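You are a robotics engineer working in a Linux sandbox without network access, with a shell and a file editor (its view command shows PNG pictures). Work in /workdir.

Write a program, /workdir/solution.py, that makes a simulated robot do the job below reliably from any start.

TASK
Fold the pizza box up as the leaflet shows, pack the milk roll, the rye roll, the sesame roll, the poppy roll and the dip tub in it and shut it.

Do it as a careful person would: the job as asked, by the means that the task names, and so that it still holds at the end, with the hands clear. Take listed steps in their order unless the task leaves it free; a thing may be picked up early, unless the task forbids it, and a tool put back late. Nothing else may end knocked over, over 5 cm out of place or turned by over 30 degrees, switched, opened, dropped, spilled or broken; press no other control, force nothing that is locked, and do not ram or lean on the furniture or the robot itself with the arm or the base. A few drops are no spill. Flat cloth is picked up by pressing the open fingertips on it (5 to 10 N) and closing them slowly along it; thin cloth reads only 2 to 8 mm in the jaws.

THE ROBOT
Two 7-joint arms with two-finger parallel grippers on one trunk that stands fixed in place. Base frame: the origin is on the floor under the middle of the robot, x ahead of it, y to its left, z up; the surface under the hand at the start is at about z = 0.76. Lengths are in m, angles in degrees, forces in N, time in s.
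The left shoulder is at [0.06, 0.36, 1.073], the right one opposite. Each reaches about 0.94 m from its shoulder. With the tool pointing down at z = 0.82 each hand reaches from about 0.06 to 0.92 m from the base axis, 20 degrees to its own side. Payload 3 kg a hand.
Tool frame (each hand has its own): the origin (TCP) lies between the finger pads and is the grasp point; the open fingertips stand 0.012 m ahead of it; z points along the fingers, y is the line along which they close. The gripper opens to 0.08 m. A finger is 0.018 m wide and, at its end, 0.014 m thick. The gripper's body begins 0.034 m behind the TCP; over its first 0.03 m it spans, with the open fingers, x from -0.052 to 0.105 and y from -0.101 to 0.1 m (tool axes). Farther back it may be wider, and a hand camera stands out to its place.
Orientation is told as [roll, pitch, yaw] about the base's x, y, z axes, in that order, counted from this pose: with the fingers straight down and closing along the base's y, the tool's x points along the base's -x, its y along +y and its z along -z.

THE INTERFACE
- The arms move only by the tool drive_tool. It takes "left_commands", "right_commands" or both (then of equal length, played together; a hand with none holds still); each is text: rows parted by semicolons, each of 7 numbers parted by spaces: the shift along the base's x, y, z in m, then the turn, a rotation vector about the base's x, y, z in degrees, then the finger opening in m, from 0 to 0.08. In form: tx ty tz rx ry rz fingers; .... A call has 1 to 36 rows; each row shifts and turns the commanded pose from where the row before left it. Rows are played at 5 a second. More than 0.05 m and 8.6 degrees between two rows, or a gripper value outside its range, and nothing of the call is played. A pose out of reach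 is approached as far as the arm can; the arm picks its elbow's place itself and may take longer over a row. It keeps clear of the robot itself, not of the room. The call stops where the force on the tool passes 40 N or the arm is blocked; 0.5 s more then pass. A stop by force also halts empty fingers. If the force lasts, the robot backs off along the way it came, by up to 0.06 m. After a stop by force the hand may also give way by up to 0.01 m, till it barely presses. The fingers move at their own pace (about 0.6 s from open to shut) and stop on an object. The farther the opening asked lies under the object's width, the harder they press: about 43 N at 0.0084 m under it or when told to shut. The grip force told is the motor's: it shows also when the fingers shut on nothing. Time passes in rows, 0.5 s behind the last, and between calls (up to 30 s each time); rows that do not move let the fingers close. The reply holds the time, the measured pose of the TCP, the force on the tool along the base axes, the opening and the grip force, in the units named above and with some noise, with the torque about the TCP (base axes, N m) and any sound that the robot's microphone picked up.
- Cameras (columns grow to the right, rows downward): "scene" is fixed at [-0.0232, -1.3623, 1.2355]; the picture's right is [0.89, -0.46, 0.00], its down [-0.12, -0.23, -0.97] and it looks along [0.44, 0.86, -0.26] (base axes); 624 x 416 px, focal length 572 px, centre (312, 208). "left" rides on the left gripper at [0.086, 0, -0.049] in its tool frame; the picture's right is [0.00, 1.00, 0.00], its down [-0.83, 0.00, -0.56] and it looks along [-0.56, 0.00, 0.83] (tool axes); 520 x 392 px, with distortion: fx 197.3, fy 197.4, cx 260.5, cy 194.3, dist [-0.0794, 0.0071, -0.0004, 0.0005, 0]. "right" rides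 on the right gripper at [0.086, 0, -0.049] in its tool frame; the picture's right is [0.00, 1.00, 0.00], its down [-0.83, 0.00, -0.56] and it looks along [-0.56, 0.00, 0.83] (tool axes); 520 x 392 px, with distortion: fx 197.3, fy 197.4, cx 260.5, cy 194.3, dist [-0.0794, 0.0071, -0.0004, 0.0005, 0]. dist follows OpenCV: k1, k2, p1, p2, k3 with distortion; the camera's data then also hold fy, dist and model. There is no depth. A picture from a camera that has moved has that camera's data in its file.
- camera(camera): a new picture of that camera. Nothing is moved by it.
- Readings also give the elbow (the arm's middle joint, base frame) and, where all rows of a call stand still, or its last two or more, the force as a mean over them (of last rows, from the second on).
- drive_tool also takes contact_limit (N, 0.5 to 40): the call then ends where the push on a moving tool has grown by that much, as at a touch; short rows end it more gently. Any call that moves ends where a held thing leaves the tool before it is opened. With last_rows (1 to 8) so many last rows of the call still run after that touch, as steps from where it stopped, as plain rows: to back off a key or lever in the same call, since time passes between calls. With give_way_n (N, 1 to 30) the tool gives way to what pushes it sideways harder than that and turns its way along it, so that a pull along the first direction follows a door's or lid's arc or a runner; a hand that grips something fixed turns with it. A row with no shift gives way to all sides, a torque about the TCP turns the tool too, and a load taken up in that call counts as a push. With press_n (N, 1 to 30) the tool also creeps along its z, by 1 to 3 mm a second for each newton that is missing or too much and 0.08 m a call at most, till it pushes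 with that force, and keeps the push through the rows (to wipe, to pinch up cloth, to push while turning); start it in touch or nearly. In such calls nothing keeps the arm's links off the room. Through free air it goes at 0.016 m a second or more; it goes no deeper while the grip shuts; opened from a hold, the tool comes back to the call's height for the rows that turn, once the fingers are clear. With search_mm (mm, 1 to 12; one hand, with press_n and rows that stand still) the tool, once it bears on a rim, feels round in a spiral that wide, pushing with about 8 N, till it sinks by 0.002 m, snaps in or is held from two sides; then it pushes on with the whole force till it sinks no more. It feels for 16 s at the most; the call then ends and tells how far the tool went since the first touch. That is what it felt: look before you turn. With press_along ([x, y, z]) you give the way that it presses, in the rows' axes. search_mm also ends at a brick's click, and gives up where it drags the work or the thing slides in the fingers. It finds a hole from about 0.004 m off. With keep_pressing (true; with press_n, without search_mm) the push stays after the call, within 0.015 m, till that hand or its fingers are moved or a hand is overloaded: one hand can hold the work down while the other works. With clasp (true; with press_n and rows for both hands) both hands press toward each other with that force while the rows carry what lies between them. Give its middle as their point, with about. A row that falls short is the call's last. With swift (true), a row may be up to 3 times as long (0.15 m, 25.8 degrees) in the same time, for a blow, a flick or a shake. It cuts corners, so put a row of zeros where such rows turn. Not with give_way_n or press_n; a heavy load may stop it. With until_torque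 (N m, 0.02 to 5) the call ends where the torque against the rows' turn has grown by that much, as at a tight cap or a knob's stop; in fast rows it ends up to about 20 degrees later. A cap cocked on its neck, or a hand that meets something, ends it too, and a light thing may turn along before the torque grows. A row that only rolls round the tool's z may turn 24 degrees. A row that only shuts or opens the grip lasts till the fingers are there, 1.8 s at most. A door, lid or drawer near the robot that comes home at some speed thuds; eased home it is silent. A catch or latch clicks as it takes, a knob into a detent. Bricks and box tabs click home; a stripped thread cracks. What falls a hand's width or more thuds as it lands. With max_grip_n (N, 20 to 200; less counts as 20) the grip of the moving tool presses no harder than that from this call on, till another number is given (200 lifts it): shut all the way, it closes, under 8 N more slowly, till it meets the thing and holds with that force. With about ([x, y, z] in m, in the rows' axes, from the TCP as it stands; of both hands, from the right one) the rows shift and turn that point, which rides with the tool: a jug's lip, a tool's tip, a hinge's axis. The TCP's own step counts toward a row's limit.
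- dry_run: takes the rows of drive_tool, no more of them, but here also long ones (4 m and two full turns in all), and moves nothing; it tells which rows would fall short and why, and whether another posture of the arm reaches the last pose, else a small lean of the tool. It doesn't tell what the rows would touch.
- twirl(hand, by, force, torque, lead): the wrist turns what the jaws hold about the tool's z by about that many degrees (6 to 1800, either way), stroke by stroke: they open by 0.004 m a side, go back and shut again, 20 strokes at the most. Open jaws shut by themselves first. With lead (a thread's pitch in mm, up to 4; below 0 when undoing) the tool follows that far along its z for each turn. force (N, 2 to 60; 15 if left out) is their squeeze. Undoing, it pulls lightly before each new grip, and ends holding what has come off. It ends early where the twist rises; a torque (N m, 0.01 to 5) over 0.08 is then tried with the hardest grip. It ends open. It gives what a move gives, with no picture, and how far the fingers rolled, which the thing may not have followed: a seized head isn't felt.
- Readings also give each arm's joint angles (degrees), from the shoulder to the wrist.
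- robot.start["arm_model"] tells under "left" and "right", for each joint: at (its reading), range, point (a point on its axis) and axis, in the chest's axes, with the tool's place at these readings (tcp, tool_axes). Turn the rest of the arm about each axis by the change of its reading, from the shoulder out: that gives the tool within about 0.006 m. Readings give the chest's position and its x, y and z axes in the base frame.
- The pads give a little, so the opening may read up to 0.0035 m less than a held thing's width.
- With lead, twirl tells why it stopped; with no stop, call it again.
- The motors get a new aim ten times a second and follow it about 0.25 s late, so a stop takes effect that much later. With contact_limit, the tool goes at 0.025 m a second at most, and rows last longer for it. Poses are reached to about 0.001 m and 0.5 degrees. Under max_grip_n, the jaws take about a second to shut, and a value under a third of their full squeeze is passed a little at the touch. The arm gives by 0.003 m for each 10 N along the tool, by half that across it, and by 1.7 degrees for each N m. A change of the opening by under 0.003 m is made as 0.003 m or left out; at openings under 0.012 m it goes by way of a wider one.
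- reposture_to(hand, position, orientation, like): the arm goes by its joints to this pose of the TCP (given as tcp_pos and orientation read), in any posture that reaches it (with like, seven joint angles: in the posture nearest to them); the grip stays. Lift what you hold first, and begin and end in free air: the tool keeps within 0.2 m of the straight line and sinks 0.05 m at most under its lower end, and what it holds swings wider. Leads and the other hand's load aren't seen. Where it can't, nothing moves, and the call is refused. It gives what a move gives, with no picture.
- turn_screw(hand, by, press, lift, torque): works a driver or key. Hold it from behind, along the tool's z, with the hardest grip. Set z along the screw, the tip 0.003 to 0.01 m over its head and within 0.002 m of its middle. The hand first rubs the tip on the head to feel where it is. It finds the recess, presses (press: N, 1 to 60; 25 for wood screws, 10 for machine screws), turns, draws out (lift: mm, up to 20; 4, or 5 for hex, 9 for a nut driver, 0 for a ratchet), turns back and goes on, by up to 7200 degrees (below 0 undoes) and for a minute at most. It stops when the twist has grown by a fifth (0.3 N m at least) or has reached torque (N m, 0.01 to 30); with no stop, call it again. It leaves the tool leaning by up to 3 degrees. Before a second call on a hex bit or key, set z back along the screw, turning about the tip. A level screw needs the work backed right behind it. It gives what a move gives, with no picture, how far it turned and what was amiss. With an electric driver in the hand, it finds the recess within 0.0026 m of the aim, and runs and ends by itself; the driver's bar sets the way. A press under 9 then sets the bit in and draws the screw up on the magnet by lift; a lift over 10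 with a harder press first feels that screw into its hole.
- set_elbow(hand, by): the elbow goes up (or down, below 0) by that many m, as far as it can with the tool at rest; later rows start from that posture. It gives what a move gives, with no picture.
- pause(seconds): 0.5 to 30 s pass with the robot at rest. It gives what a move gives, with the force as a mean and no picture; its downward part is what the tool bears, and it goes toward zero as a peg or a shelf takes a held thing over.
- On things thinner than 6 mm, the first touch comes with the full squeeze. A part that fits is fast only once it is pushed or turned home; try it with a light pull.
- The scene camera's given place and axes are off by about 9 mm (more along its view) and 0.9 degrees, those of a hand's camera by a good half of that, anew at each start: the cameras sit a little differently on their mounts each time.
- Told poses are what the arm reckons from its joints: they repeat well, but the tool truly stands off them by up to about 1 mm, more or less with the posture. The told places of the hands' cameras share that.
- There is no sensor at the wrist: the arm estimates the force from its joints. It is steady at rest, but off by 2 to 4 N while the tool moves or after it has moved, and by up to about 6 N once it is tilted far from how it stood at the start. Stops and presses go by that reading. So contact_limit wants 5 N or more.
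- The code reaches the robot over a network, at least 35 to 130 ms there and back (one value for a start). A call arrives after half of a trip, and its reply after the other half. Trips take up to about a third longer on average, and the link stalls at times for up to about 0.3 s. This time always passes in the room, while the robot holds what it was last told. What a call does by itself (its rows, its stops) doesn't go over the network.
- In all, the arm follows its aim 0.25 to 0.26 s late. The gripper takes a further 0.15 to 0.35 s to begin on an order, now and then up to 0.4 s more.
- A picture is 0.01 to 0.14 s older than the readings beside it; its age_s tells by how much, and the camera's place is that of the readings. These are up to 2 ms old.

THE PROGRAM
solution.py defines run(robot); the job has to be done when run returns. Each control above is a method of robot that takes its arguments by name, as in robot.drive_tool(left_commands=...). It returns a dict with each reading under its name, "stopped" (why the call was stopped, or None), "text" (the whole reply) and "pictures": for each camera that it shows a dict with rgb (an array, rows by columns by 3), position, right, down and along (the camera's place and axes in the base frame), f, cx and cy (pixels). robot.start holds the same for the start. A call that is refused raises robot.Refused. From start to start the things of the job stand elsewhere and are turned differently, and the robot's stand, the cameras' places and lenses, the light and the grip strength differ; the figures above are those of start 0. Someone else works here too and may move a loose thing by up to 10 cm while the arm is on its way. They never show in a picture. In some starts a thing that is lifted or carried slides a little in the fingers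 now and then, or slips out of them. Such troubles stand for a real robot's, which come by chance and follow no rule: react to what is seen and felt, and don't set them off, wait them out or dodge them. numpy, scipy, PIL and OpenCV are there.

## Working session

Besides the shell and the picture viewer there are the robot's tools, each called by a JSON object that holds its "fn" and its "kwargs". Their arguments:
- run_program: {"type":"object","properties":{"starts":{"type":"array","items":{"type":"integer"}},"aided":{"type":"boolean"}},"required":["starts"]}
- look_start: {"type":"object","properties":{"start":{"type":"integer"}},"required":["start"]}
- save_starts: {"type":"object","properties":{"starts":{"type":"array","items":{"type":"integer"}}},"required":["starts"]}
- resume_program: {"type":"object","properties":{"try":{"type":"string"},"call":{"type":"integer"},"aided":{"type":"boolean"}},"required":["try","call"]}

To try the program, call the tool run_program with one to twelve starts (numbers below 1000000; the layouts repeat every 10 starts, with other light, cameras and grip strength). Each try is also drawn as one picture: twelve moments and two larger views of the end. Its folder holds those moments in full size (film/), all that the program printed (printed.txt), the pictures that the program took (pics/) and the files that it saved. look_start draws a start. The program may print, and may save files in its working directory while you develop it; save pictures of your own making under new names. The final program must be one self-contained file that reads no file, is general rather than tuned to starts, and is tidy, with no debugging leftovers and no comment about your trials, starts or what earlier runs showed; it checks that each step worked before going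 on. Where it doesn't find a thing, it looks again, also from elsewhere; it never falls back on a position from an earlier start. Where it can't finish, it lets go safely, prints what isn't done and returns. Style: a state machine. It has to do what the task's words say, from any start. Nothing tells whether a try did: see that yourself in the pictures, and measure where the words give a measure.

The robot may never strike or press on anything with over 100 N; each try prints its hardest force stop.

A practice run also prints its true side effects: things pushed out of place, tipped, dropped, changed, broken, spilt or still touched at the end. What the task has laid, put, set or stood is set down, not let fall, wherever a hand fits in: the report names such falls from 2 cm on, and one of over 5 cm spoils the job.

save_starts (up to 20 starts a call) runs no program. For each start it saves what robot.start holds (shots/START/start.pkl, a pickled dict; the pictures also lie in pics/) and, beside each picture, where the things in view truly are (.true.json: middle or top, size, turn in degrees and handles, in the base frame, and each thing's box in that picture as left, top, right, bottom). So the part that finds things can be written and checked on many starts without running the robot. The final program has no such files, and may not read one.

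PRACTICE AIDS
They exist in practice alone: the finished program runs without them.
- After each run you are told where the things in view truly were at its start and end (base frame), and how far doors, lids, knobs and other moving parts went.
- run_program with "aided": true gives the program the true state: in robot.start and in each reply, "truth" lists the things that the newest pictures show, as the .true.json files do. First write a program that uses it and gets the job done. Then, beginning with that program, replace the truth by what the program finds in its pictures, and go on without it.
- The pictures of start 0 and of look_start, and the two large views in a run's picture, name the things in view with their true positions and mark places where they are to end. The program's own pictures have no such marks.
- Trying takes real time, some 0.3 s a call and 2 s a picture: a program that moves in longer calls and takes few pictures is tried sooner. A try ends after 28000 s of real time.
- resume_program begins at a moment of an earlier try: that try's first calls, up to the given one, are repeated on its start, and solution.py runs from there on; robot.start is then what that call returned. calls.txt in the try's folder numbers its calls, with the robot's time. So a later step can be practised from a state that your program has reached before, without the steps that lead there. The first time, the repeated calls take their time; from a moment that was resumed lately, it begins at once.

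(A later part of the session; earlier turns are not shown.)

```bash
cd /workdir; cat fin/c_see.py
```

```text
# ---------------------------------------------------------------- seeing

def robot_spheres(readings):
    """Spheres (x, y, z, radius) that cover both hands and forearms."""
    spheres = []
    for hand in HANDS:
        tcp, half = vec(*readings[hand + '_tcp_pos']), readings[hand + '_gripper_width'] / 2
        axes = Rotation.from_euler('xyz', readings[hand + '_orientation'], degrees=True).as_matrix() @ TOOL_DOWN
        parts = [((0, y, -0.062), 0.036) for y in np.linspace(-0.085, 0.085, 9)]
        parts += [((0, side * (half + y), z), r) for side in (-1, 1)
                  for y, z, r in ((0.006, 0.004, 0.017), (0.009, -0.01, 0.018), (0.013, -0.026, 0.021))]
        parts += [((0, 0, z), 0.055) for z in (-0.11, -0.15, -0.2)] + [((0.088, 0, -0.062), 0.03)]
        spheres += [(*(tcp + axes @ at), radius) for at, radius in parts]
        wrist, elbow = tcp - 0.21 * axes[:, 2], vec(*readings[hand + '_elbow'])
        spheres += [(*(wrist + share * (elbow - wrist)), 0.085) for share in np.linspace(0.15, 1, 7)]
    return np.array(spheres)


def tints(rgb):
    """Warmth (red over blue), redness (red over green) and lightness, as logarithms."""
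    red, green, blue = np.moveaxis(np.log(rgb), -1, 0)
    return np.stack([red - blue, red - green, red], -1)


class View:
    """A hand camera's picture, with the table's colour as white. `mount` corrects the camera's told place."""

    def __init__(self, hand, picture, spheres, mount, table_edge):
        self.hand, self.picture, self.mount, self.table_edge = hand, picture, mount, table_edge
        self.told = np.array([picture['right'], picture['down'], picture['along']], float)
        self.rgb = picture['rgb'].astype(np.float32) + 4
        self.spheres = spheres[np.linalg.norm(spheres[:, :3] - picture['position'], axis=1) > spheres[:, 3] + 0.01]
        top = self.rgb[:len(self.rgb) * 2 // 3].reshape(-1, 3)
        self.rgb /= np.median(top[top[:, 2] >= np.percentile(top[:, 2], 88)], 0)

    def eye(self, mount=None):
        mount = self.mount if mount is None else mount
        return self.picture['position'] + mount[:3] @ self.told, Rotation.from_rotvec(mount[3:]).as_matrix().T @ self.told

    def project(self, points, mount=None):
        place, axes = self.eye(mount)
        seen, lens = (points - place) @ axes.T, self.picture
        x, y = (seen[..., i] / np.maximum(seen[..., 2], 1e-3) for i in (0, 1))
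        k1, k2, p1, p2, k3 = lens.get('dist', (0, 0, 0, 0, 0))
        r2 = np.minimum(x * x + y * y, 4.0)
        gain = 1 + r2 * (k1 + r2 * (k2 + r2 * k3))
        x, y = (x * gain + 2 * p1 * x * y + p2 * (r2 + 2 * x * x) * (r2 < 4),
                y * gain + 2 * p2 * x * y + p1 * (r2 + 2 * y * y) * (r2 < 4))
        return np.stack([lens['f'] * x + lens['cx'], lens.get('fy', lens['f']) * y + lens['cy']], -1)

    def shows(self, points, margin=6):
        """Whether the points lie in the picture and are not hidden by the robot."""
        place, axes = self.eye()
        pixels, (rows, columns) = self.project(points), self.rgb.shape[:2]
        inside = (pixels > margin).all(-1) & (pixels < vec(columns, rows) - margin).all(-1)
        rays, centres = unit(points - place), self.spheres[:, :3] - place
        along = rays @ centres.T
        hidden = (along > 0) & ((centres ** 2).sum(1) - along ** 2 < self.spheres[:, 3] ** 2)
        return inside & (rays @ axes[2] > 0.4) & ~hidden.any(-1)

    def has_table_behind(self, points):
        """Only there can card be told from what lies behind it: the floor has nearly its colour."""
        place = self.eye()[0]
        behind = place + (points - place) * (place[2] - TABLE_Z) / np.maximum(place[2] - points[:, 2:], 1e-3)
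        return (behind[:, 0] > self.table_edge + 0.008) & (np.linalg.norm(behind - points, axis=1) < 0.4)

    @staticmethod
    def sample(image, pixels):
        flat = pixels.reshape(-1, pixels.shape[-2], 2).astype(np.float32)
        values = cv2.remap(image, flat[..., 0], flat[..., 1], cv2.INTER_LINEAR, borderMode=cv2.BORDER_REPLICATE)
        return values.reshape(pixels.shape[:-1] + image.shape[2:])


def silhouette(view, frame, angles):
    """The edge samples that outline the box in a view: their numbers, places and outward directions (box frame)."""
    panels, eye = fold(angles), frame.local(view.eye()[0])
    points = edge_points(panels)
    flat = np.vstack([np.outer(rows[:, 2], panels[name].u) + np.outer(rows[:, 3], panels[name].v)
                      for name, rows in EDGES.items()])
    normals = np.array([panels[name].n for name in EDGES])[EDGE_OWNERS]
    out = unit(np.cross(points - eye, np.cross(flat, normals)))
    out *= np.where((out * flat).sum(1) < 0, -1, 1)[:, None]
    lips = out * (CARD / 2 * np.abs((out * normals).sum(1)))[:, None]
    free = view.shows(frame.world(points)) & view.has_table_behind(frame.world(points))
    for step in (0.0008, 0.005):
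        for panel in panels.values():
            free &= ~panel.crosses(eye, points + lips + step * out)
    return np.flatnonzero(free), lips[free], out[free], points[free]


def find_edges(view, frame, angles, reach):
    """Where card meets table near the box's outline: sample numbers, lips, pixels, normals, and which were found."""
    numbers, lips, out, points = silhouette(view, frame, angles)
    if not len(numbers):
        return numbers, lips, np.zeros((0, 2)), np.zeros((0, 2)), np.zeros(0, bool)
    along = np.cross(out, unit(points - frame.local(view.eye()[0])))
    pixels = view.project(frame.world(points + lips))
    tangents = unit(view.project(frame.world(points + lips + 0.001 * along)) - pixels)
    normals = tangents[:, ::-1] * (1, -1)
    normals *= np.sign(((view.project(frame.world(points + lips + 0.001 * out)) - pixels) * normals).sum(1))[:, None]
    steps = np.arange(-reach - 3, reach + 3.1, 0.5)
    line = pixels[:, None] + steps[:, None] * normals[:, None]
    rgb = np.mean([view.sample(view.rgb, line + side * tangents[:, None]) for side in (-1.2, 0, 1.2)], 0)
    card = rgb[..., 0] - rgb[..., 2]
    inner = sum(card[:, i:i - 12] for i in range(4)) / 4
    outer = sum(card[:, i:len(steps) - 12 + i] for i in range(9, 13)) / 4
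    drop = np.where((outer < 0.55 * inner) & (tints(rgb)[:, 2:-10, 0] > 0.3), inner - outer, 0)
    best, each = np.argmax(drop * (1 - 0.3 * np.abs(steps[6:-6]) / reach), 1), np.arange(len(numbers))
    high, low = inner[each, best], outer[each, best]
    window = card[each[:, None], best[:, None] + np.arange(13)]
    share = np.clip((window - low[:, None]) / np.maximum(high - low, 0.01)[:, None], 0, 1)
    offset = steps[best] + 0.5 * (share.sum(1) - 0.5)
    return numbers, lips, pixels + offset[:, None] * normals, normals, drop[each, best] > 0.08


def fit_box(views, frame, angles, creases=(), calibrate=(), reaches=(9, 5, 3)):
    """Fits the box's place and these creases (and the cameras' mounts) to the outline in the views."""
    mounts = {view.hand: view.mount for view in views if view.hand in calibrate}
    prior = np.concatenate([[frame.x, frame.y, frame.angle], [angles.get(name, 0.0) for name in creases], *mounts.values()])
    spread = np.concatenate([[0.02, 0.02, 8], [15] * len(creases), *[[0.005] * 3 + [0.01] * 3] * len(mounts)])

    def unpack(z):
        values = prior + spread * z
        return (Frame(*values[:3]), {**angles, **dict(zip(creases, values[3:]))},
                dict(zip(mounts, values[3 + len(creases):].reshape(-1, 6))))

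    def misfit(z):
        place, bends, trial = unpack(z)
        points = edge_points(fold(bends))
        errors = [((view.project(place.world(points[numbers] + lips), trial.get(view.hand)) - pixels) * normals).sum(1)[found]
                  for view, (numbers, lips, pixels, normals, found) in zip(views, edges)]
        return np.concatenate([*errors, z])

    z = np.zeros(len(prior))
    for reach in reaches:
        edges = [find_edges(view, *unpack(z)[:2], reach) for view in views]
        z = least_squares(misfit, z, loss='cauchy', f_scale=reach / 5, max_nfev=20).x
        for hand, mount in unpack(z)[2].items():
            mounts[hand][:] = mount
    return unpack(z)[:2]


def agreement(views, frame, angles, names=EDGES):
    """How many outline samples of these panels the views confirm, and how many they could."""
    wanted = [i for i, name in enumerate(EDGES) if name in names]
    confirmed = total = 0
    for view in views:
        numbers, lips, pixels, _, found = find_edges(view, frame, angles, 3)
        expected = view.project(frame.world(edge_points(fold(angles))[numbers] + lips))
        mine = np.isin(EDGE_OWNERS[numbers], wanted)
        confirmed += (mine & found & (np.linalg.norm(pixels - expected, axis=1) < 2)).sum()
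        total += mine.sum()
    return confirmed, total


def agrees(views, frame, angles, share, names=EDGES):
    confirmed, total = agreement(views, frame, angles, names)
    return confirmed >= share * total - 4


def rim_contrast(views, frame, angles, name):
    """How clearly light and shade part along an ear's free edges: a folded ear has only card behind it."""
    panel, rows = fold(angles)[name], EDGES[name]
    u, v, out_u, out_v = rows[(rows[:, 0] > 0.008) & (np.abs(rows[:, 1]) > 0.012)].T
    points, ahead = frame.world(panel.at(u, v)), frame.world(panel.at(u - 0.001 * out_v, v + 0.001 * out_u))
    total = 0.0
    for view in views:
        pixels = view.project(points)
        tangents = unit(view.project(ahead) - pixels)[:, None]
        line = pixels[:, None] + np.arange(-4, 5)[:, None] * tangents[..., ::-1] * (1, -1)
        light = np.log(sum(view.sample(view.rgb, line + side * tangents)[..., 0] for side in (-1.5, 0, 1.5)))
        total += np.tanh(np.abs(light[:, 2:] - light[:, :-2]).max(1) / 0.15) @ view.shows(points)
    return total


def measure_box(views, frame, angles, creases):
    """Fits the box, and sweeps each of these creases in case it stands far from where it should."""
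    fitted, bends = fit_box(views, frame, angles, creases)
    angles = dict(angles)

    def merit(name, angle):
        confirmed, total = agreement(views, fitted, {**bends, name: angle})
        return confirmed - 0.3 * total

    for name in creases:
        best = max(np.arange(-36, 125, 4), key=lambda angle: merit(name, angle))
        if merit(name, best) > merit(name, bends[name]) + 8:
            angles[name] = best
            fitted, bends = fit_box(views, fitted, angles, creases)
    for name in set(creases) & set(EARS):
        bends[name] = max(np.arange(-40, 125, 3), key=lambda angle: rim_contrast(views, fitted, {**bends, name: angle}, name))
    return fitted, bends


def search_box(views, frame, angles, shift, swing):
    """The place within `shift` and `swing` of a frame where the box's outline parts card from table best."""
    grid = np.arange(-shift, shift + 1e-6, 0.012)
    places = np.stack(np.meshgrid(frame.x + grid, frame.y + grid, [TABLE_Z]), -1).reshape(-1, 1, 3).astype(np.float32)
    turns = frame.angle + np.arange(-swing, swing + 1e-6, 4.0)
    scores = np.zeros((len(turns), len(places)))
    for view in views:
        bright = view.rgb[..., 0] > 0.45 * np.percentile(view.rgb[..., 0], 80)
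        warm = tints(view.rgb)[..., 0] > 0.3
        colour = cv2.GaussianBlur(bright * np.where(warm, 1, -1).astype(np.float32), (0, 0), 2)
        colour[[0, -1]], colour[:, [0, -1]] = 0, 0
        if any(angles.values()):
            _, _, out, points = silhouette(view, frame, angles)
        else:
            points, out = flat_outline()
        keep = slice(0, None, max(1, len(points) // 60))
        for i, angle in enumerate(turns if len(points) else ()):
            inner, outer = (view.sample(colour, view.project(places + (points + step * out)[keep] @ turn((0, 0, 1), angle).T))
                            for step in (-0.012, 0.012))
            scores[i] += np.minimum(inner, -outer).sum(1)
    i, k = np.unravel_index(scores.argmax(), scores.shape)
    return Frame(float(places[k, 0, 0]), float(places[k, 0, 1]), wrap(turns[i]))


def flat_outline():
    panels = fold({})
    points = edge_points(panels)
    out = np.vstack([np.outer(rows[:, 2], panels[name].u) + np.outer(rows[:, 3], panels[name].v) for name, rows in EDGES.items()])
    free = ~np.any([panel.covers(points + 0.012 * out) for panel in panels.values()], 0)
    return points[free], out[free]


def find_table_edge(views, box):
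    """The x of the table's near edge: the step from dark floor to bright top."""
    xs, found = np.arange(0.2, box.x, 0.001), []
    for view in views:
        for y in box.y + np.arange(-0.35, 0.2, 0.02):
            points = np.column_stack([xs, np.full((len(xs), 2), (y, TABLE_Z))])
            blue, shown = view.sample(view.rgb, view.project(points))[:, 2], view.shows(points)
            rise = (blue[12:] - blue[:-12]) * (blue[12:] > 2.2 * blue[:-12]) * shown[12:] * shown[:-12]
            i = rise.argmax()
            if rise[i] > 0.35:
                found.append(xs[i + np.argmax(blue[i:] > blue[i] + rise[i] / 2)])
    if len(found) < 10 or np.median(np.abs(found - np.median(found))) > 0.005:
        raise Failed("the table's edge is not seen")
    return float(np.median(found))


TUB = 'dip tub'
ROLLS = {'milk roll': (0.66, 0.17, -0.1), 'rye roll': (0.95, 0.4, -0.7),
         'sesame roll': (1.04, 0.36, -0.28), 'poppy roll': (0.96, 0.27, -0.23)}
GOODS = (*ROLLS, TUB)
BOARD, PIXEL, ROLL_WARMTH = 0.008, 0.002, 0.6


class Good(Frame):
    """Where a roll or the tub lies, and the height of what it lies on."""

    def __init__(self, x, y, angle, floor):
        super().__init__(x, y, angle)
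        self.floor = floor


def circle(radius, height=0.0, count=36):
    turns = np.arange(count) * 360 / count
    return np.column_stack([radius * cos(turns), radius * sin(turns), np.full(count, height)])


def cushion():
    """Points on a roll: a flattened ball, squarish from above."""
    round_, up = np.meshgrid(np.arange(0, 360, 6), np.arange(-80, 81, 10))
    wide, tall = ((np.abs(cos(angle)) ** power + np.abs(sin(angle)) ** power) ** (-1 / power)
                  for angle, power in ((round_, 3.3), (up, 2.7)))
    radius = 0.0253 * wide * tall * cos(up)
    return np.stack([radius * cos(round_), radius * sin(round_), 0.012 + 0.0138 * tall * sin(up)], -1).reshape(-1, 3)


class Sorter:
    """Finds the goods in a view. A roll is warmer than all that lies round it; the tub has a white label in a red rim."""

    def __init__(self, view):
        self.view, self.eye = view, view.eye()[0]
        self.tint = cv2.GaussianBlur(tints(view.rgb), (0, 0), 0.8)
        self.warm = cv2.medianBlur(self.tint[..., 0] + 0.25 * self.tint[..., 2], 5)
        self.pale = -self.tint[..., 1]

    def colour(self, points):
        return np.median(self.view.sample(self.tint, self.view.project(points)[None])[0], 0)

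    @staticmethod
    def contrast(inner, outer, scale, axis=-1):
        """How far the level drops outward all round, from -1 to 1. A rise to another roll does not count against it."""
        drops = np.tanh((inner - outer) / scale)
        return np.where(outer > ROLL_WARMTH, np.maximum(drops, 0), drops).mean(axis)

    def fit(self, is_tub, good):
        """The place near a guess where the outline of a roll or of the tub's label follows an edge best, and how well."""
        view, eye = self.view, self.eye
        level, surface = (self.pale, circle(0.0212, 0.0256, 60)) if is_tub else (self.warm, cushion())
        ray = good.world((0, 0, good.floor + 0.015)) - eye
        pixel, across = np.linalg.norm(ray) / view.picture['f'], unit(np.cross(ray, (1, 0, 0)))
        out = circle(1, count=48)[:, :2] @ np.array([across, np.cross(unit(ray), across)])
        for step, swings in ((0.0018, np.arange(0, 90, 15)), (0.0005, np.arange(-12, 13, 4))):
            grid, gap, fits = step * np.arange(-4, 5), max(step, 1.4 * pixel), []
            shifts = np.stack(np.meshgrid(grid, grid, [0]), -1).reshape(-1, 1, 3)
            for angle in good.angle + swings:
                points = Frame(good.x, good.y, angle).world(surface + (0, 0, good.floor))
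                rim = points[((points - eye) @ out.T / ((points - eye) @ ray)[:, None]).argmax(0)]
                inner, outer = (view.sample(level, view.project(rim + shifts + side * gap * out)) for side in (-1, 1))
                shown = view.shows(rim, 2)
                scores = self.contrast(inner * shown, outer * shown, 0.25)
                i = scores.argmax()
                fits.append((scores[i], self.contrast(inner[i] * shown, outer[i] * shown, 0.06),
                             Good(*(good.origin + shifts[i, 0])[:2], angle, good.floor)))
            _, quality, good = max(fits, key=lambda fit: fit[0])
        return good, quality

    def find(self, is_tub, low, high, box):
        """The rolls, or the tubs, between two corners, each with its colour."""
        view = self.view
        axes = (np.arange(a - 0.036, b + 0.036, PIXEL) for a, b in zip(low, high))
        points = np.stack(np.meshgrid(*axes, TABLE_Z + 0.024), -1)[:, :, 0]
        plan = view.sample(self.pale if is_tub else self.warm, view.project(points))
        inner, outer = (0.012, 0.024) if is_tub else (0.018, 0.036)
        merit = self.contrast(np.percentile(around(plan, inner), 25, 0), around(plan, outer), 0.1, 0)
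        merit *= around(view.shows(points, 2).astype(np.float32), 0.024).mean(0) > 0.8
        merit *= (points[..., :2] >= low).all(-1) & (points[..., :2] <= high).all(-1) & (unit(self.eye - points)[..., 2] > 0.55)
        merit = cv2.GaussianBlur(merit, (0, 0), 0.7) + 0.01 * cv2.distanceTransform(np.uint8(merit > 0.75), cv2.DIST_L2, 3)
        while merit.max() > 0.75:
            point = points.reshape(-1, 3)[merit.argmax()]
            merit[np.linalg.norm(points - point, axis=-1) < 0.036] = 0
            in_box = box is not None and (np.abs(box.local(point)[:2]) < (HALF_X, HALF_Y)).all()
            floor = CARD if in_box else BOARD if self.colour(point + circle(0.036, -0.008))[0] > 0.3 else 0.0
            good, quality = self.fit(is_tub, Good(*point[:2], 0, floor))
            if quality > 0.6:
                yield good, self.colour(good.world(np.vstack([circle(r, floor + 0.022) for r in (0.006, 0.012, 0.017)])))

    def goods(self, low, high, box, known):
        """The goods between two corners by name. Rolls are told apart by their colour and by where they were last seen."""
        rolls = list(self.find(False, low, high, box))
        costs = np.zeros((len(ROLLS), len(rolls)))
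        for i, (name, colour) in enumerate(ROLLS.items()):
            for k, (roll, seen) in enumerate(rolls):
                misfit = np.linalg.norm((seen - colour) / (0.1, 0.04, 0.2))
                stayed = name in known and np.linalg.norm(known[name].origin - roll.origin) < 0.02
                escaped = name in known and known[name].floor == CARD != roll.floor
                costs[i, k] = 0 if escaped else min(0, misfit - 4 - 3 * stayed)
        found = {GOODS[i]: rolls[k][0] for i, k in zip(*linear_sum_assignment(costs)) if costs[i, k] < 0}
        found.update([(TUB, tub) for tub, seen in self.find(True, low, high, box) if seen[0] < 0.4][:1])
        return found


def around(plan, radius):
    """For each pixel of a plan, its values on a circle round it."""
    shifts = (np.float32([[1, 0, x], [0, 1, y]]) for x, y, _ in circle(radius / PIXEL, count=18))
    return np.array([cv2.warpAffine(plan, shift, plan.shape[1::-1]) for shift in shifts])
```

```bash
cd /workdir; cat fin/a_geom.py fin/b_box.py fin/d_arms.py
```

```text
"""Folds the pizza box, packs four rolls and the dip tub in it and shuts it."""
import re
from collections import Counter
from contextlib import suppress

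import cv2
import numpy as np
from scipy.optimize import least_squares, linear_sum_assignment
from scipy.spatial.transform import Rotation

LEFT, RIGHT = 'left', 'right'
HANDS = (LEFT, RIGHT)
TABLE_Z = 0.76
SHOULDER = (0.06, 0.36)
TIP = 0.012
TOOL_DOWN = np.diag([-1.0, 1.0, -1.0])


class Failed(Exception):
    """A step cannot be finished."""


# ---------------------------------------------------------------- geometry

def vec(*a):
    return np.array(a, float)


def sin(degrees):
    return np.sin(np.radians(degrees))


def cos(degrees):
    return np.cos(np.radians(degrees))


def unit(a):
    return a / np.maximum(np.linalg.norm(a, axis=-1, keepdims=True), 1e-12)


def turn(axis, degrees):
    return Rotation.from_rotvec(np.radians(degrees) * unit(vec(*axis))).as_matrix()


def wrap(degrees, near=0.0):
    return (degrees - near + 180) % 360 - 180 + near


class Pose:
    """A hand: its TCP, its lean from upright, its yaw (not wrapped) and its opening."""

    def __init__(self, p, lean, yaw, width):
        self.p, self.lean, self.yaw, self.width = vec(*p), lean, yaw, width
        self.axes = lean @ turn((0, 0, 1), yaw) @ TOOL_DOWN

    @staticmethod
    def from_axes(p, axes, near, width):
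        back = -axes[:, 2]
        hinge = np.cross((0, 0, 1), back)
        lean = turn(hinge, np.degrees(np.arctan2(np.linalg.norm(hinge), back[2])))
        flat = lean.T @ axes @ TOOL_DOWN
        return Pose(p, lean, wrap(np.degrees(np.arctan2(flat[1, 0], flat[0, 0])), near), width)

    def moved(self, shift):
        return Pose(self.p + shift, self.lean, self.yaw, self.width)

    def raised(self, dz):
        return self.moved(vec(0, 0, dz))

    def opened(self, width):
        return Pose(self.p, self.lean, self.yaw, width)

    def carried(self, start, goal):
        """This pose, if it rides along with a frame from `start` to `goal`."""
        swing = goal.axes @ start.axes.T
        return Pose(goal.world(start.local(self.p)), swing @ self.lean @ swing.T, self.yaw + goal.angle - start.angle, self.width)

    def rows_to(self, other, step, swing):
        lean = np.degrees(Rotation.from_matrix(other.lean @ self.lean.T).magnitude())
        rows = max(np.linalg.norm(other.p - self.p) / step, (abs(other.yaw - self.yaw) + lean) / swing)
        return max(1, int(np.ceil(rows - 1e-6)))

    def toward(self, other, share):
        swing = Rotation.from_matrix(other.lean @ self.lean.T).as_rotvec()
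        return Pose(self.p + share * (other.p - self.p), Rotation.from_rotvec(share * swing).as_matrix() @ self.lean,
                    self.yaw + share * (other.yaw - self.yaw), other.width)


class Frame:
    """A frame on the table. In the box's frame +y is the front and +x the side far from the robot at first."""

    def __init__(self, x, y, angle):
        self.x, self.y, self.angle = x, y, angle
        self.origin, self.axes = vec(x, y, TABLE_Z), turn((0, 0, 1), angle)

    def world(self, points):
        return self.origin + np.asarray(points, float) @ self.axes.T

    def local(self, points):
        return (np.asarray(points, float) - self.origin) @ self.axes

    def way(self, *direction):
        return self.axes @ vec(*direction)

    def toward(self, other, share):
        return Frame(*((1 - share) * vec(self.x, self.y, self.angle) + share * vec(other.x, other.y, other.angle)))

    def turned(self, angle, about):
        pivot = self.world(about)
        return Frame(*(pivot + turn((0, 0, 1), angle) @ (self.origin - pivot))[:2], self.angle + angle)

    def pose(self, at, yaw, lean_x=0.0, lean_y=0.0, width=0.0, on=(0, 0, 0)):
        """The point `on` (tool axes, from between the fingertips) lies at `at`; the wrist leans toward +x and +y."""
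        lean = self.axes @ turn((1, 0, 0), -lean_y) @ turn((0, 1, 0), lean_x) @ self.axes.T
        pose = Pose(self.world(at), lean, self.angle + yaw, width)
        return pose.moved(-pose.axes @ (vec(*on) + vec(0, 0, TIP)))


BASE = Frame(0.0, 0.0, 0.0)


# ---------------------------------------------------------------- the box

CARD = 0.003
HALF_X, HALF_Y, WALL = 0.0915, 0.0965, 0.053
NEAR, FAR = -1, 1
FRONT, BACK = 1, -1
SIDES = [('side', side) for side in (NEAR, FAR)]
WINGS = [('wing', side) for side in (NEAR, FAR)]
EARS = [('ear', side, end) for side in (FAR, NEAR) for end in (FRONT, BACK)]


def both_ways(*half):
    return list(half) + [(u, -v) for u, v in half[::-1]]


def cut_blank():
    """Panel: parent, hinge point and direction away from the hinge (in the parent), outline (away from, along the hinge)."""
    cut = {'base': (None, None, None, both_ways((-HALF_Y, HALF_X), (HALF_Y, HALF_X))),
           'front wall': ('base', (HALF_Y, 0), (1, 0), both_ways((0, HALF_X), (WALL, HALF_X))),
           'wall top': ('front wall', (WALL, 0), (1, 0), both_ways((0, 0.089), (0.007, 0.089))),
           'inner wall': ('wall top', (0.007, 0), (1, 0), both_ways((0, 0.089), (0.051, 0.0868))),
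           'back wall': ('base', (-HALF_Y, 0), (-1, 0), both_ways((0, HALF_X), (WALL, HALF_X))),
           'lid': ('back wall', (WALL, 0), (1, 0), both_ways((0, 0.088), (0.184, 0.088))),
           'flap': ('lid', (0.184, 0), (1, 0), both_ways((0, 0.0832), (0.0455, 0.071)))}
    ear = ((0, 0.002), (0.0593, 0.002), (0.0593, 0.0415), (0.042, 0.0515), (0, 0.0515))
    wing = ((0, 0.0052), (0.015, 0.0115), (0.03, 0.0275), (0.039, 0.0432), (0.045, 0.058), (0.045, 0.158), (0, 0.178))
    for side in (NEAR, FAR):
        cut['side', side] = ('base', (0, side * HALF_X), (0, side), both_ways((0, 0.093), (WALL, 0.093)))
        cut['wing', side] = ('lid', (0, -side * 0.088), (0, -side), [(u, side * v) for u, v in wing])
        for end in (FRONT, BACK):
            way = -side * end
            cut['ear', side, end] = (('side', side), (0, way * 0.093), (0, way), [(u, -way * v) for u, v in ear])
    return cut


CUT = cut_blank()


class Panel:
    """A panel in the box's frame: u leads away from its hinge, v along it, n is its inner face's normal."""

    def __init__(self, origin, u, v, n, outline):
        self.origin, self.u, self.v, self.n, self.outline = origin, u, v, n, np.array(outline, float)

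    def at(self, u, v=0.0, n=0.0):
        return self.origin + np.multiply.outer(u, self.u) + np.multiply.outer(v, self.v) + n * self.n

    def covers(self, points):
        u, v = (points - self.origin) @ self.u, (points - self.origin) @ self.v
        corners = self.outline
        edges = np.roll(corners, -1, 0) - corners
        sides = edges[:, 0] * (v[:, None] - corners[:, 1]) - edges[:, 1] * (u[:, None] - corners[:, 0])
        return (sides >= 0).all(1) | (sides <= 0).all(1)

    def crosses(self, eye, points):
        """Whether the rays from the eye through the points meet the panel."""
        rays = points - eye
        reach = (self.origin - eye) @ self.n / (rays @ self.n + 1e-12)
        return (reach > 0) & self.covers(eye + reach[:, None] * rays)


def fold(angles):
    """All panels, with the creases at these angles."""
    panels = {'base': Panel(vec(0, 0, CARD / 2), vec(0, 1, 0), vec(1, 0, 0), vec(0, 0, 1), CUT['base'][3])}
    for name, (parent, hinge, away, outline) in CUT.items():
        if parent:
            p, c, s = panels[parent], cos(angles.get(name, 0.0)), sin(angles.get(name, 0.0))
            u, v = away[0] * p.u + away[1] * p.v, away[0] * p.v - away[1] * p.u
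            panels[name] = Panel(p.at(*hinge), c * u + s * p.n, v, c * p.n - s * u, outline)
    return panels


def edge_samples(outline, spacing=0.007):
    """Rows of u, v and the outward direction, all round an outline."""
    corners, rows = np.array(outline, float), []
    for a, b in zip(corners, np.roll(corners, -1, 0)):
        count = max(1, round(np.linalg.norm(b - a) / spacing))
        out = unit(vec(b[1] - a[1], a[0] - b[0]))
        out *= np.sign(out @ (a - corners.mean(0)))
        rows += [(*(a + (b - a) * (i + 0.5) / count), *out) for i in range(count)]
    return np.array(rows)


EDGES = {name: edge_samples(cut[3]) for name, cut in CUT.items()}
EDGE_OWNERS = np.concatenate([[i] * len(rows) for i, rows in enumerate(EDGES.values())])


def edge_points(panels):
    return np.vstack([panels[name].at(rows[:, 0], rows[:, 1]) for name, rows in EDGES.items()])


def finger_points(width=0.0, fingers=(-1, 1)):
    """Points on the fingers' surface, in tool axes from between the fingertips."""
    ring = ((-1, 0), (0, 0), (1, 0), (-1, 0.5), (1, 0.5), (-1, 1), (-0.5, 1), (0, 1), (0.5, 1), (1, 1))
    return np.array([(a * np.interp(d, (0, 0.046), (0.009, 0.0105)),
                      finger * (width / 2 + b * np.interp(d, (0, 0.036), (0.014, 0.0264))), -d)
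                     for d in np.linspace(0, 0.046, 47) for finger in fingers for a, b in ring])


def against(frame, panel, at, yaw, lean_x=0.0, lean_y=0.0, gap=0.0, width=0.0, fingers=(-1, 1), way=None):
    """Fingertips at `at`, moved along `way` (else outward) till the fingers just touch the panel's outer face."""
    way = -panel.n if way is None else vec(*way)
    points = at + finger_points(width, fingers) @ BASE.pose(at, yaw, lean_x, lean_y).axes.T
    depth = ((points - panel.origin) @ panel.n + CARD / 2) / -(way @ panel.n)
    over = panel.covers(points + depth[:, None] * way)
    return frame.pose(at + ((depth[over] if over.any() else depth).max() + gap) * way, yaw, lean_x, lean_y, width)


def pinch(frame, at, back, camera, width=0.0, out=0.0):
    """The TCP lies at `at`, or `out` from there; the wrist and the camera lie in these two directions."""
    axes = frame.axes @ np.column_stack([camera, np.cross(camera, back), -back])
    return Pose.from_axes(frame.world(at + out * back), axes, 0, width)


# ---------------------------------------------------------------- moving

class Stopped(Failed):
    """A move was cut short."""


class OutOfReach(Stopped):
    """A hand came as near to its aim as the arm allows."""


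class Arms:
    """Both arms, driven through absolute poses. `aim` follows the robot's commanded poses."""

    def __init__(self, robot):
        self.robot, self.reply, self.clicks = robot, robot.start, 0
        self.aim = {hand: BASE.pose((0, 0, 0), 0, width=0.08) for hand in HANDS}
        self.holds, self.grips = set(), set()
        self.sync(*HANDS)

    def read(self, hand, name):
        return np.array(self.reply[f'{hand}_{name}'])

    def measured(self, hand):
        axes = Rotation.from_euler('xyz', self.read(hand, 'orientation'), degrees=True).as_matrix() @ TOOL_DOWN
        return Pose.from_axes(self.read(hand, 'tcp_pos'), axes, self.aim[hand].yaw, self.aim[hand].width)

    def sync(self, *hands):
        self.aim.update({hand: self.measured(hand) for hand in hands})

    def move(self, waypoints, step=0.04, swing=8.0):
        """Plays straight legs through the waypoints, each a dict of poses by hand."""
        hands = [hand for hand in HANDS if any(hand in waypoint for waypoint in waypoints)]
        path, here = [], self.aim
        for waypoint in waypoints:
            there = {**here, **waypoint}
            rows = max(here[hand].rows_to(there[hand], step, swing) for hand in hands)
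            path += [{hand: here[hand].toward(there[hand], (i + 1) / rows) for hand in hands} for i in range(rows)]
            here = there
        for first in range(0, len(path), 36):
            played = self.play(hands, path[first:first + 36])
            if self.reply['stopped']:
                return self.move(path[min(first + played, len(path) - 1):], step, swing)

    def play(self, hands, path):
        """One call. It may end early where a pinched thing leaves the fingers; any other stop raises."""
        commands = {}
        for hand in hands:
            poses = [self.aim[hand]] + [row[hand] for row in path]
            rows = [(*(b.p - a.p), *Rotation.from_matrix(b.axes @ a.axes.T).as_rotvec(degrees=True), b.width)
                    for a, b in zip(poses, poses[1:])]
            commands[hand + '_commands'] = '; '.join(' '.join(f'{value:.5f}' for value in row) for row in rows)
        self.reply = self.robot.drive_tool(**commands)
        self.clicks += 'click' in self.reply['text']
        stop = self.reply['stopped'] or ('out of reach' if 'out of reach' in self.reply['text'] else '')
        row = re.search(r'row (\d+)', stop)
        played = min(int(row[1]), len(path)) if row else len(path)
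        self.aim.update(path[played - 1])
        if 'left the tool' in stop:
            self.sync(*hands)
        elif stop:
            self.sync(*(HANDS if 'passed its limit' in stop else hands))
            raise Stopped(stop.split(';')[0]) if self.reply['stopped'] else OutOfReach(stop)
        return played

    def go(self, hand, *poses, **pace):
        self.move([{hand: pose} for pose in poses], **pace)

    def wait(self, hand, width):
        """Stands still while the fingers go to this opening."""
        self.go(hand, *[self.aim[hand].opened(width)] * 4)

    def squeeze(self, hand):
        """The force between the fingers at rest, as a mean: single readings are noisy."""
        self.robot.pause(seconds=0.5)
        return np.mean([self.robot.pause(seconds=0.5)[hand + '_finger_force'] for _ in range(4)])

    def above(self, hand, height):
        return self.aim[hand].raised(max(0.0, TABLE_Z + height - self.aim[hand].p[2]))

    def over(self, hand, pose, height=0.12):
        """Rises to a height, crosses over and comes straight down to the pose."""
        self.release(hand)
        self.go(hand, self.above(hand, height), pose.raised(max(0.0, TABLE_Z + height - pose.p[2])), pose)

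    def repose(self, hand, pose, like=None):
        """Goes by the joints, to the posture nearest to `like` or else to the plain one with the elbow up."""
        if like is None:
            side = 1 if hand == LEFT else -1
            bearing = -side * np.degrees(np.arctan2(pose.p[1] - side * SHOULDER[1], pose.p[0] - SHOULDER[0]))
            like = (bearing - 15, 20, 15, 130, 0, 40, bearing + side * pose.yaw)
        orientation = Rotation.from_matrix(pose.axes @ TOOL_DOWN).as_euler('xyz', degrees=True)
        self.reply = self.robot.reposture_to(hand=hand, position=pose.p.tolist(), orientation=orientation.tolist(),
                                             like=[float(angle) for angle in like])
        self.aim[hand] = pose.opened(self.aim[hand].width)
        self.sync(hand)
        if self.reply['stopped']:
            raise Stopped(self.reply['stopped'].split(';')[0])

    def press(self, hand, force, way=(0, 0, -1), limit=0.012):
        """Creeps on till the hand pushes with about this force; the push stays."""
        for _ in range(8):
            missing = force + self.read(hand, 'contact_force') @ way
            if missing < 2 or limit <= 0:
                break
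            depth = min(missing / 3500, 0.005)
            self.go(hand, self.aim[hand].moved(depth * np.asarray(way)), step=0.003)
            limit -= depth

    def hold(self, hand, pose):
        """Pins the card to the table with the open fingertips."""
        self.over(hand, pose.opened(0.08).raised(0.012))
        self.holds.add(hand)
        self.go(hand, pose.opened(0.08).raised(-0.003), step=0.002)
        self.press(hand, 24)

    def release(self, hand):
        if hand in self.holds:
            self.holds.remove(hand)
            self.go(hand, self.aim[hand].raised(0.028), step=0.01)

    def pinch(self, hand, pose=None):
        """Shuts the fingers on card, here or on the way to a pose."""
        self.go(hand, *[(pose or self.aim[hand]).opened(0.0)] * 4)
        self.grips.add(hand)
        self.check_grip(hand)

    def check_grip(self, hand):
        if not 0.0015 < self.read(hand, 'gripper_width') < 0.008:
            raise Failed(f'the {hand} hand does not hold the card')

    def let_go(self, hand, width, back):
        """Opens the fingers and draws them back along themselves."""
        self.grips.discard(hand)
        pose = self.aim[hand].opened(width)
        self.go(hand, pose, pose, pose, pose.moved(-back * pose.axes[:, 2]))

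    def withdraw(self, keep=()):
        """Frees the hands from whatever they were at, a pinning hand last. The hands in `keep` do not open."""
        for hand in sorted(HANDS, key=self.holds.__contains__):
            self.holds.discard(hand)
            if self.aim[hand].p[2] < TABLE_Z + 0.19:
                width = self.aim[hand].width
                with suppress(OutOfReach):
                    self.let_go(hand, width if hand in keep else max(width, 0.03), 0.07)
                with suppress(OutOfReach):
                    self.go(hand, self.above(hand, 0.13))
```

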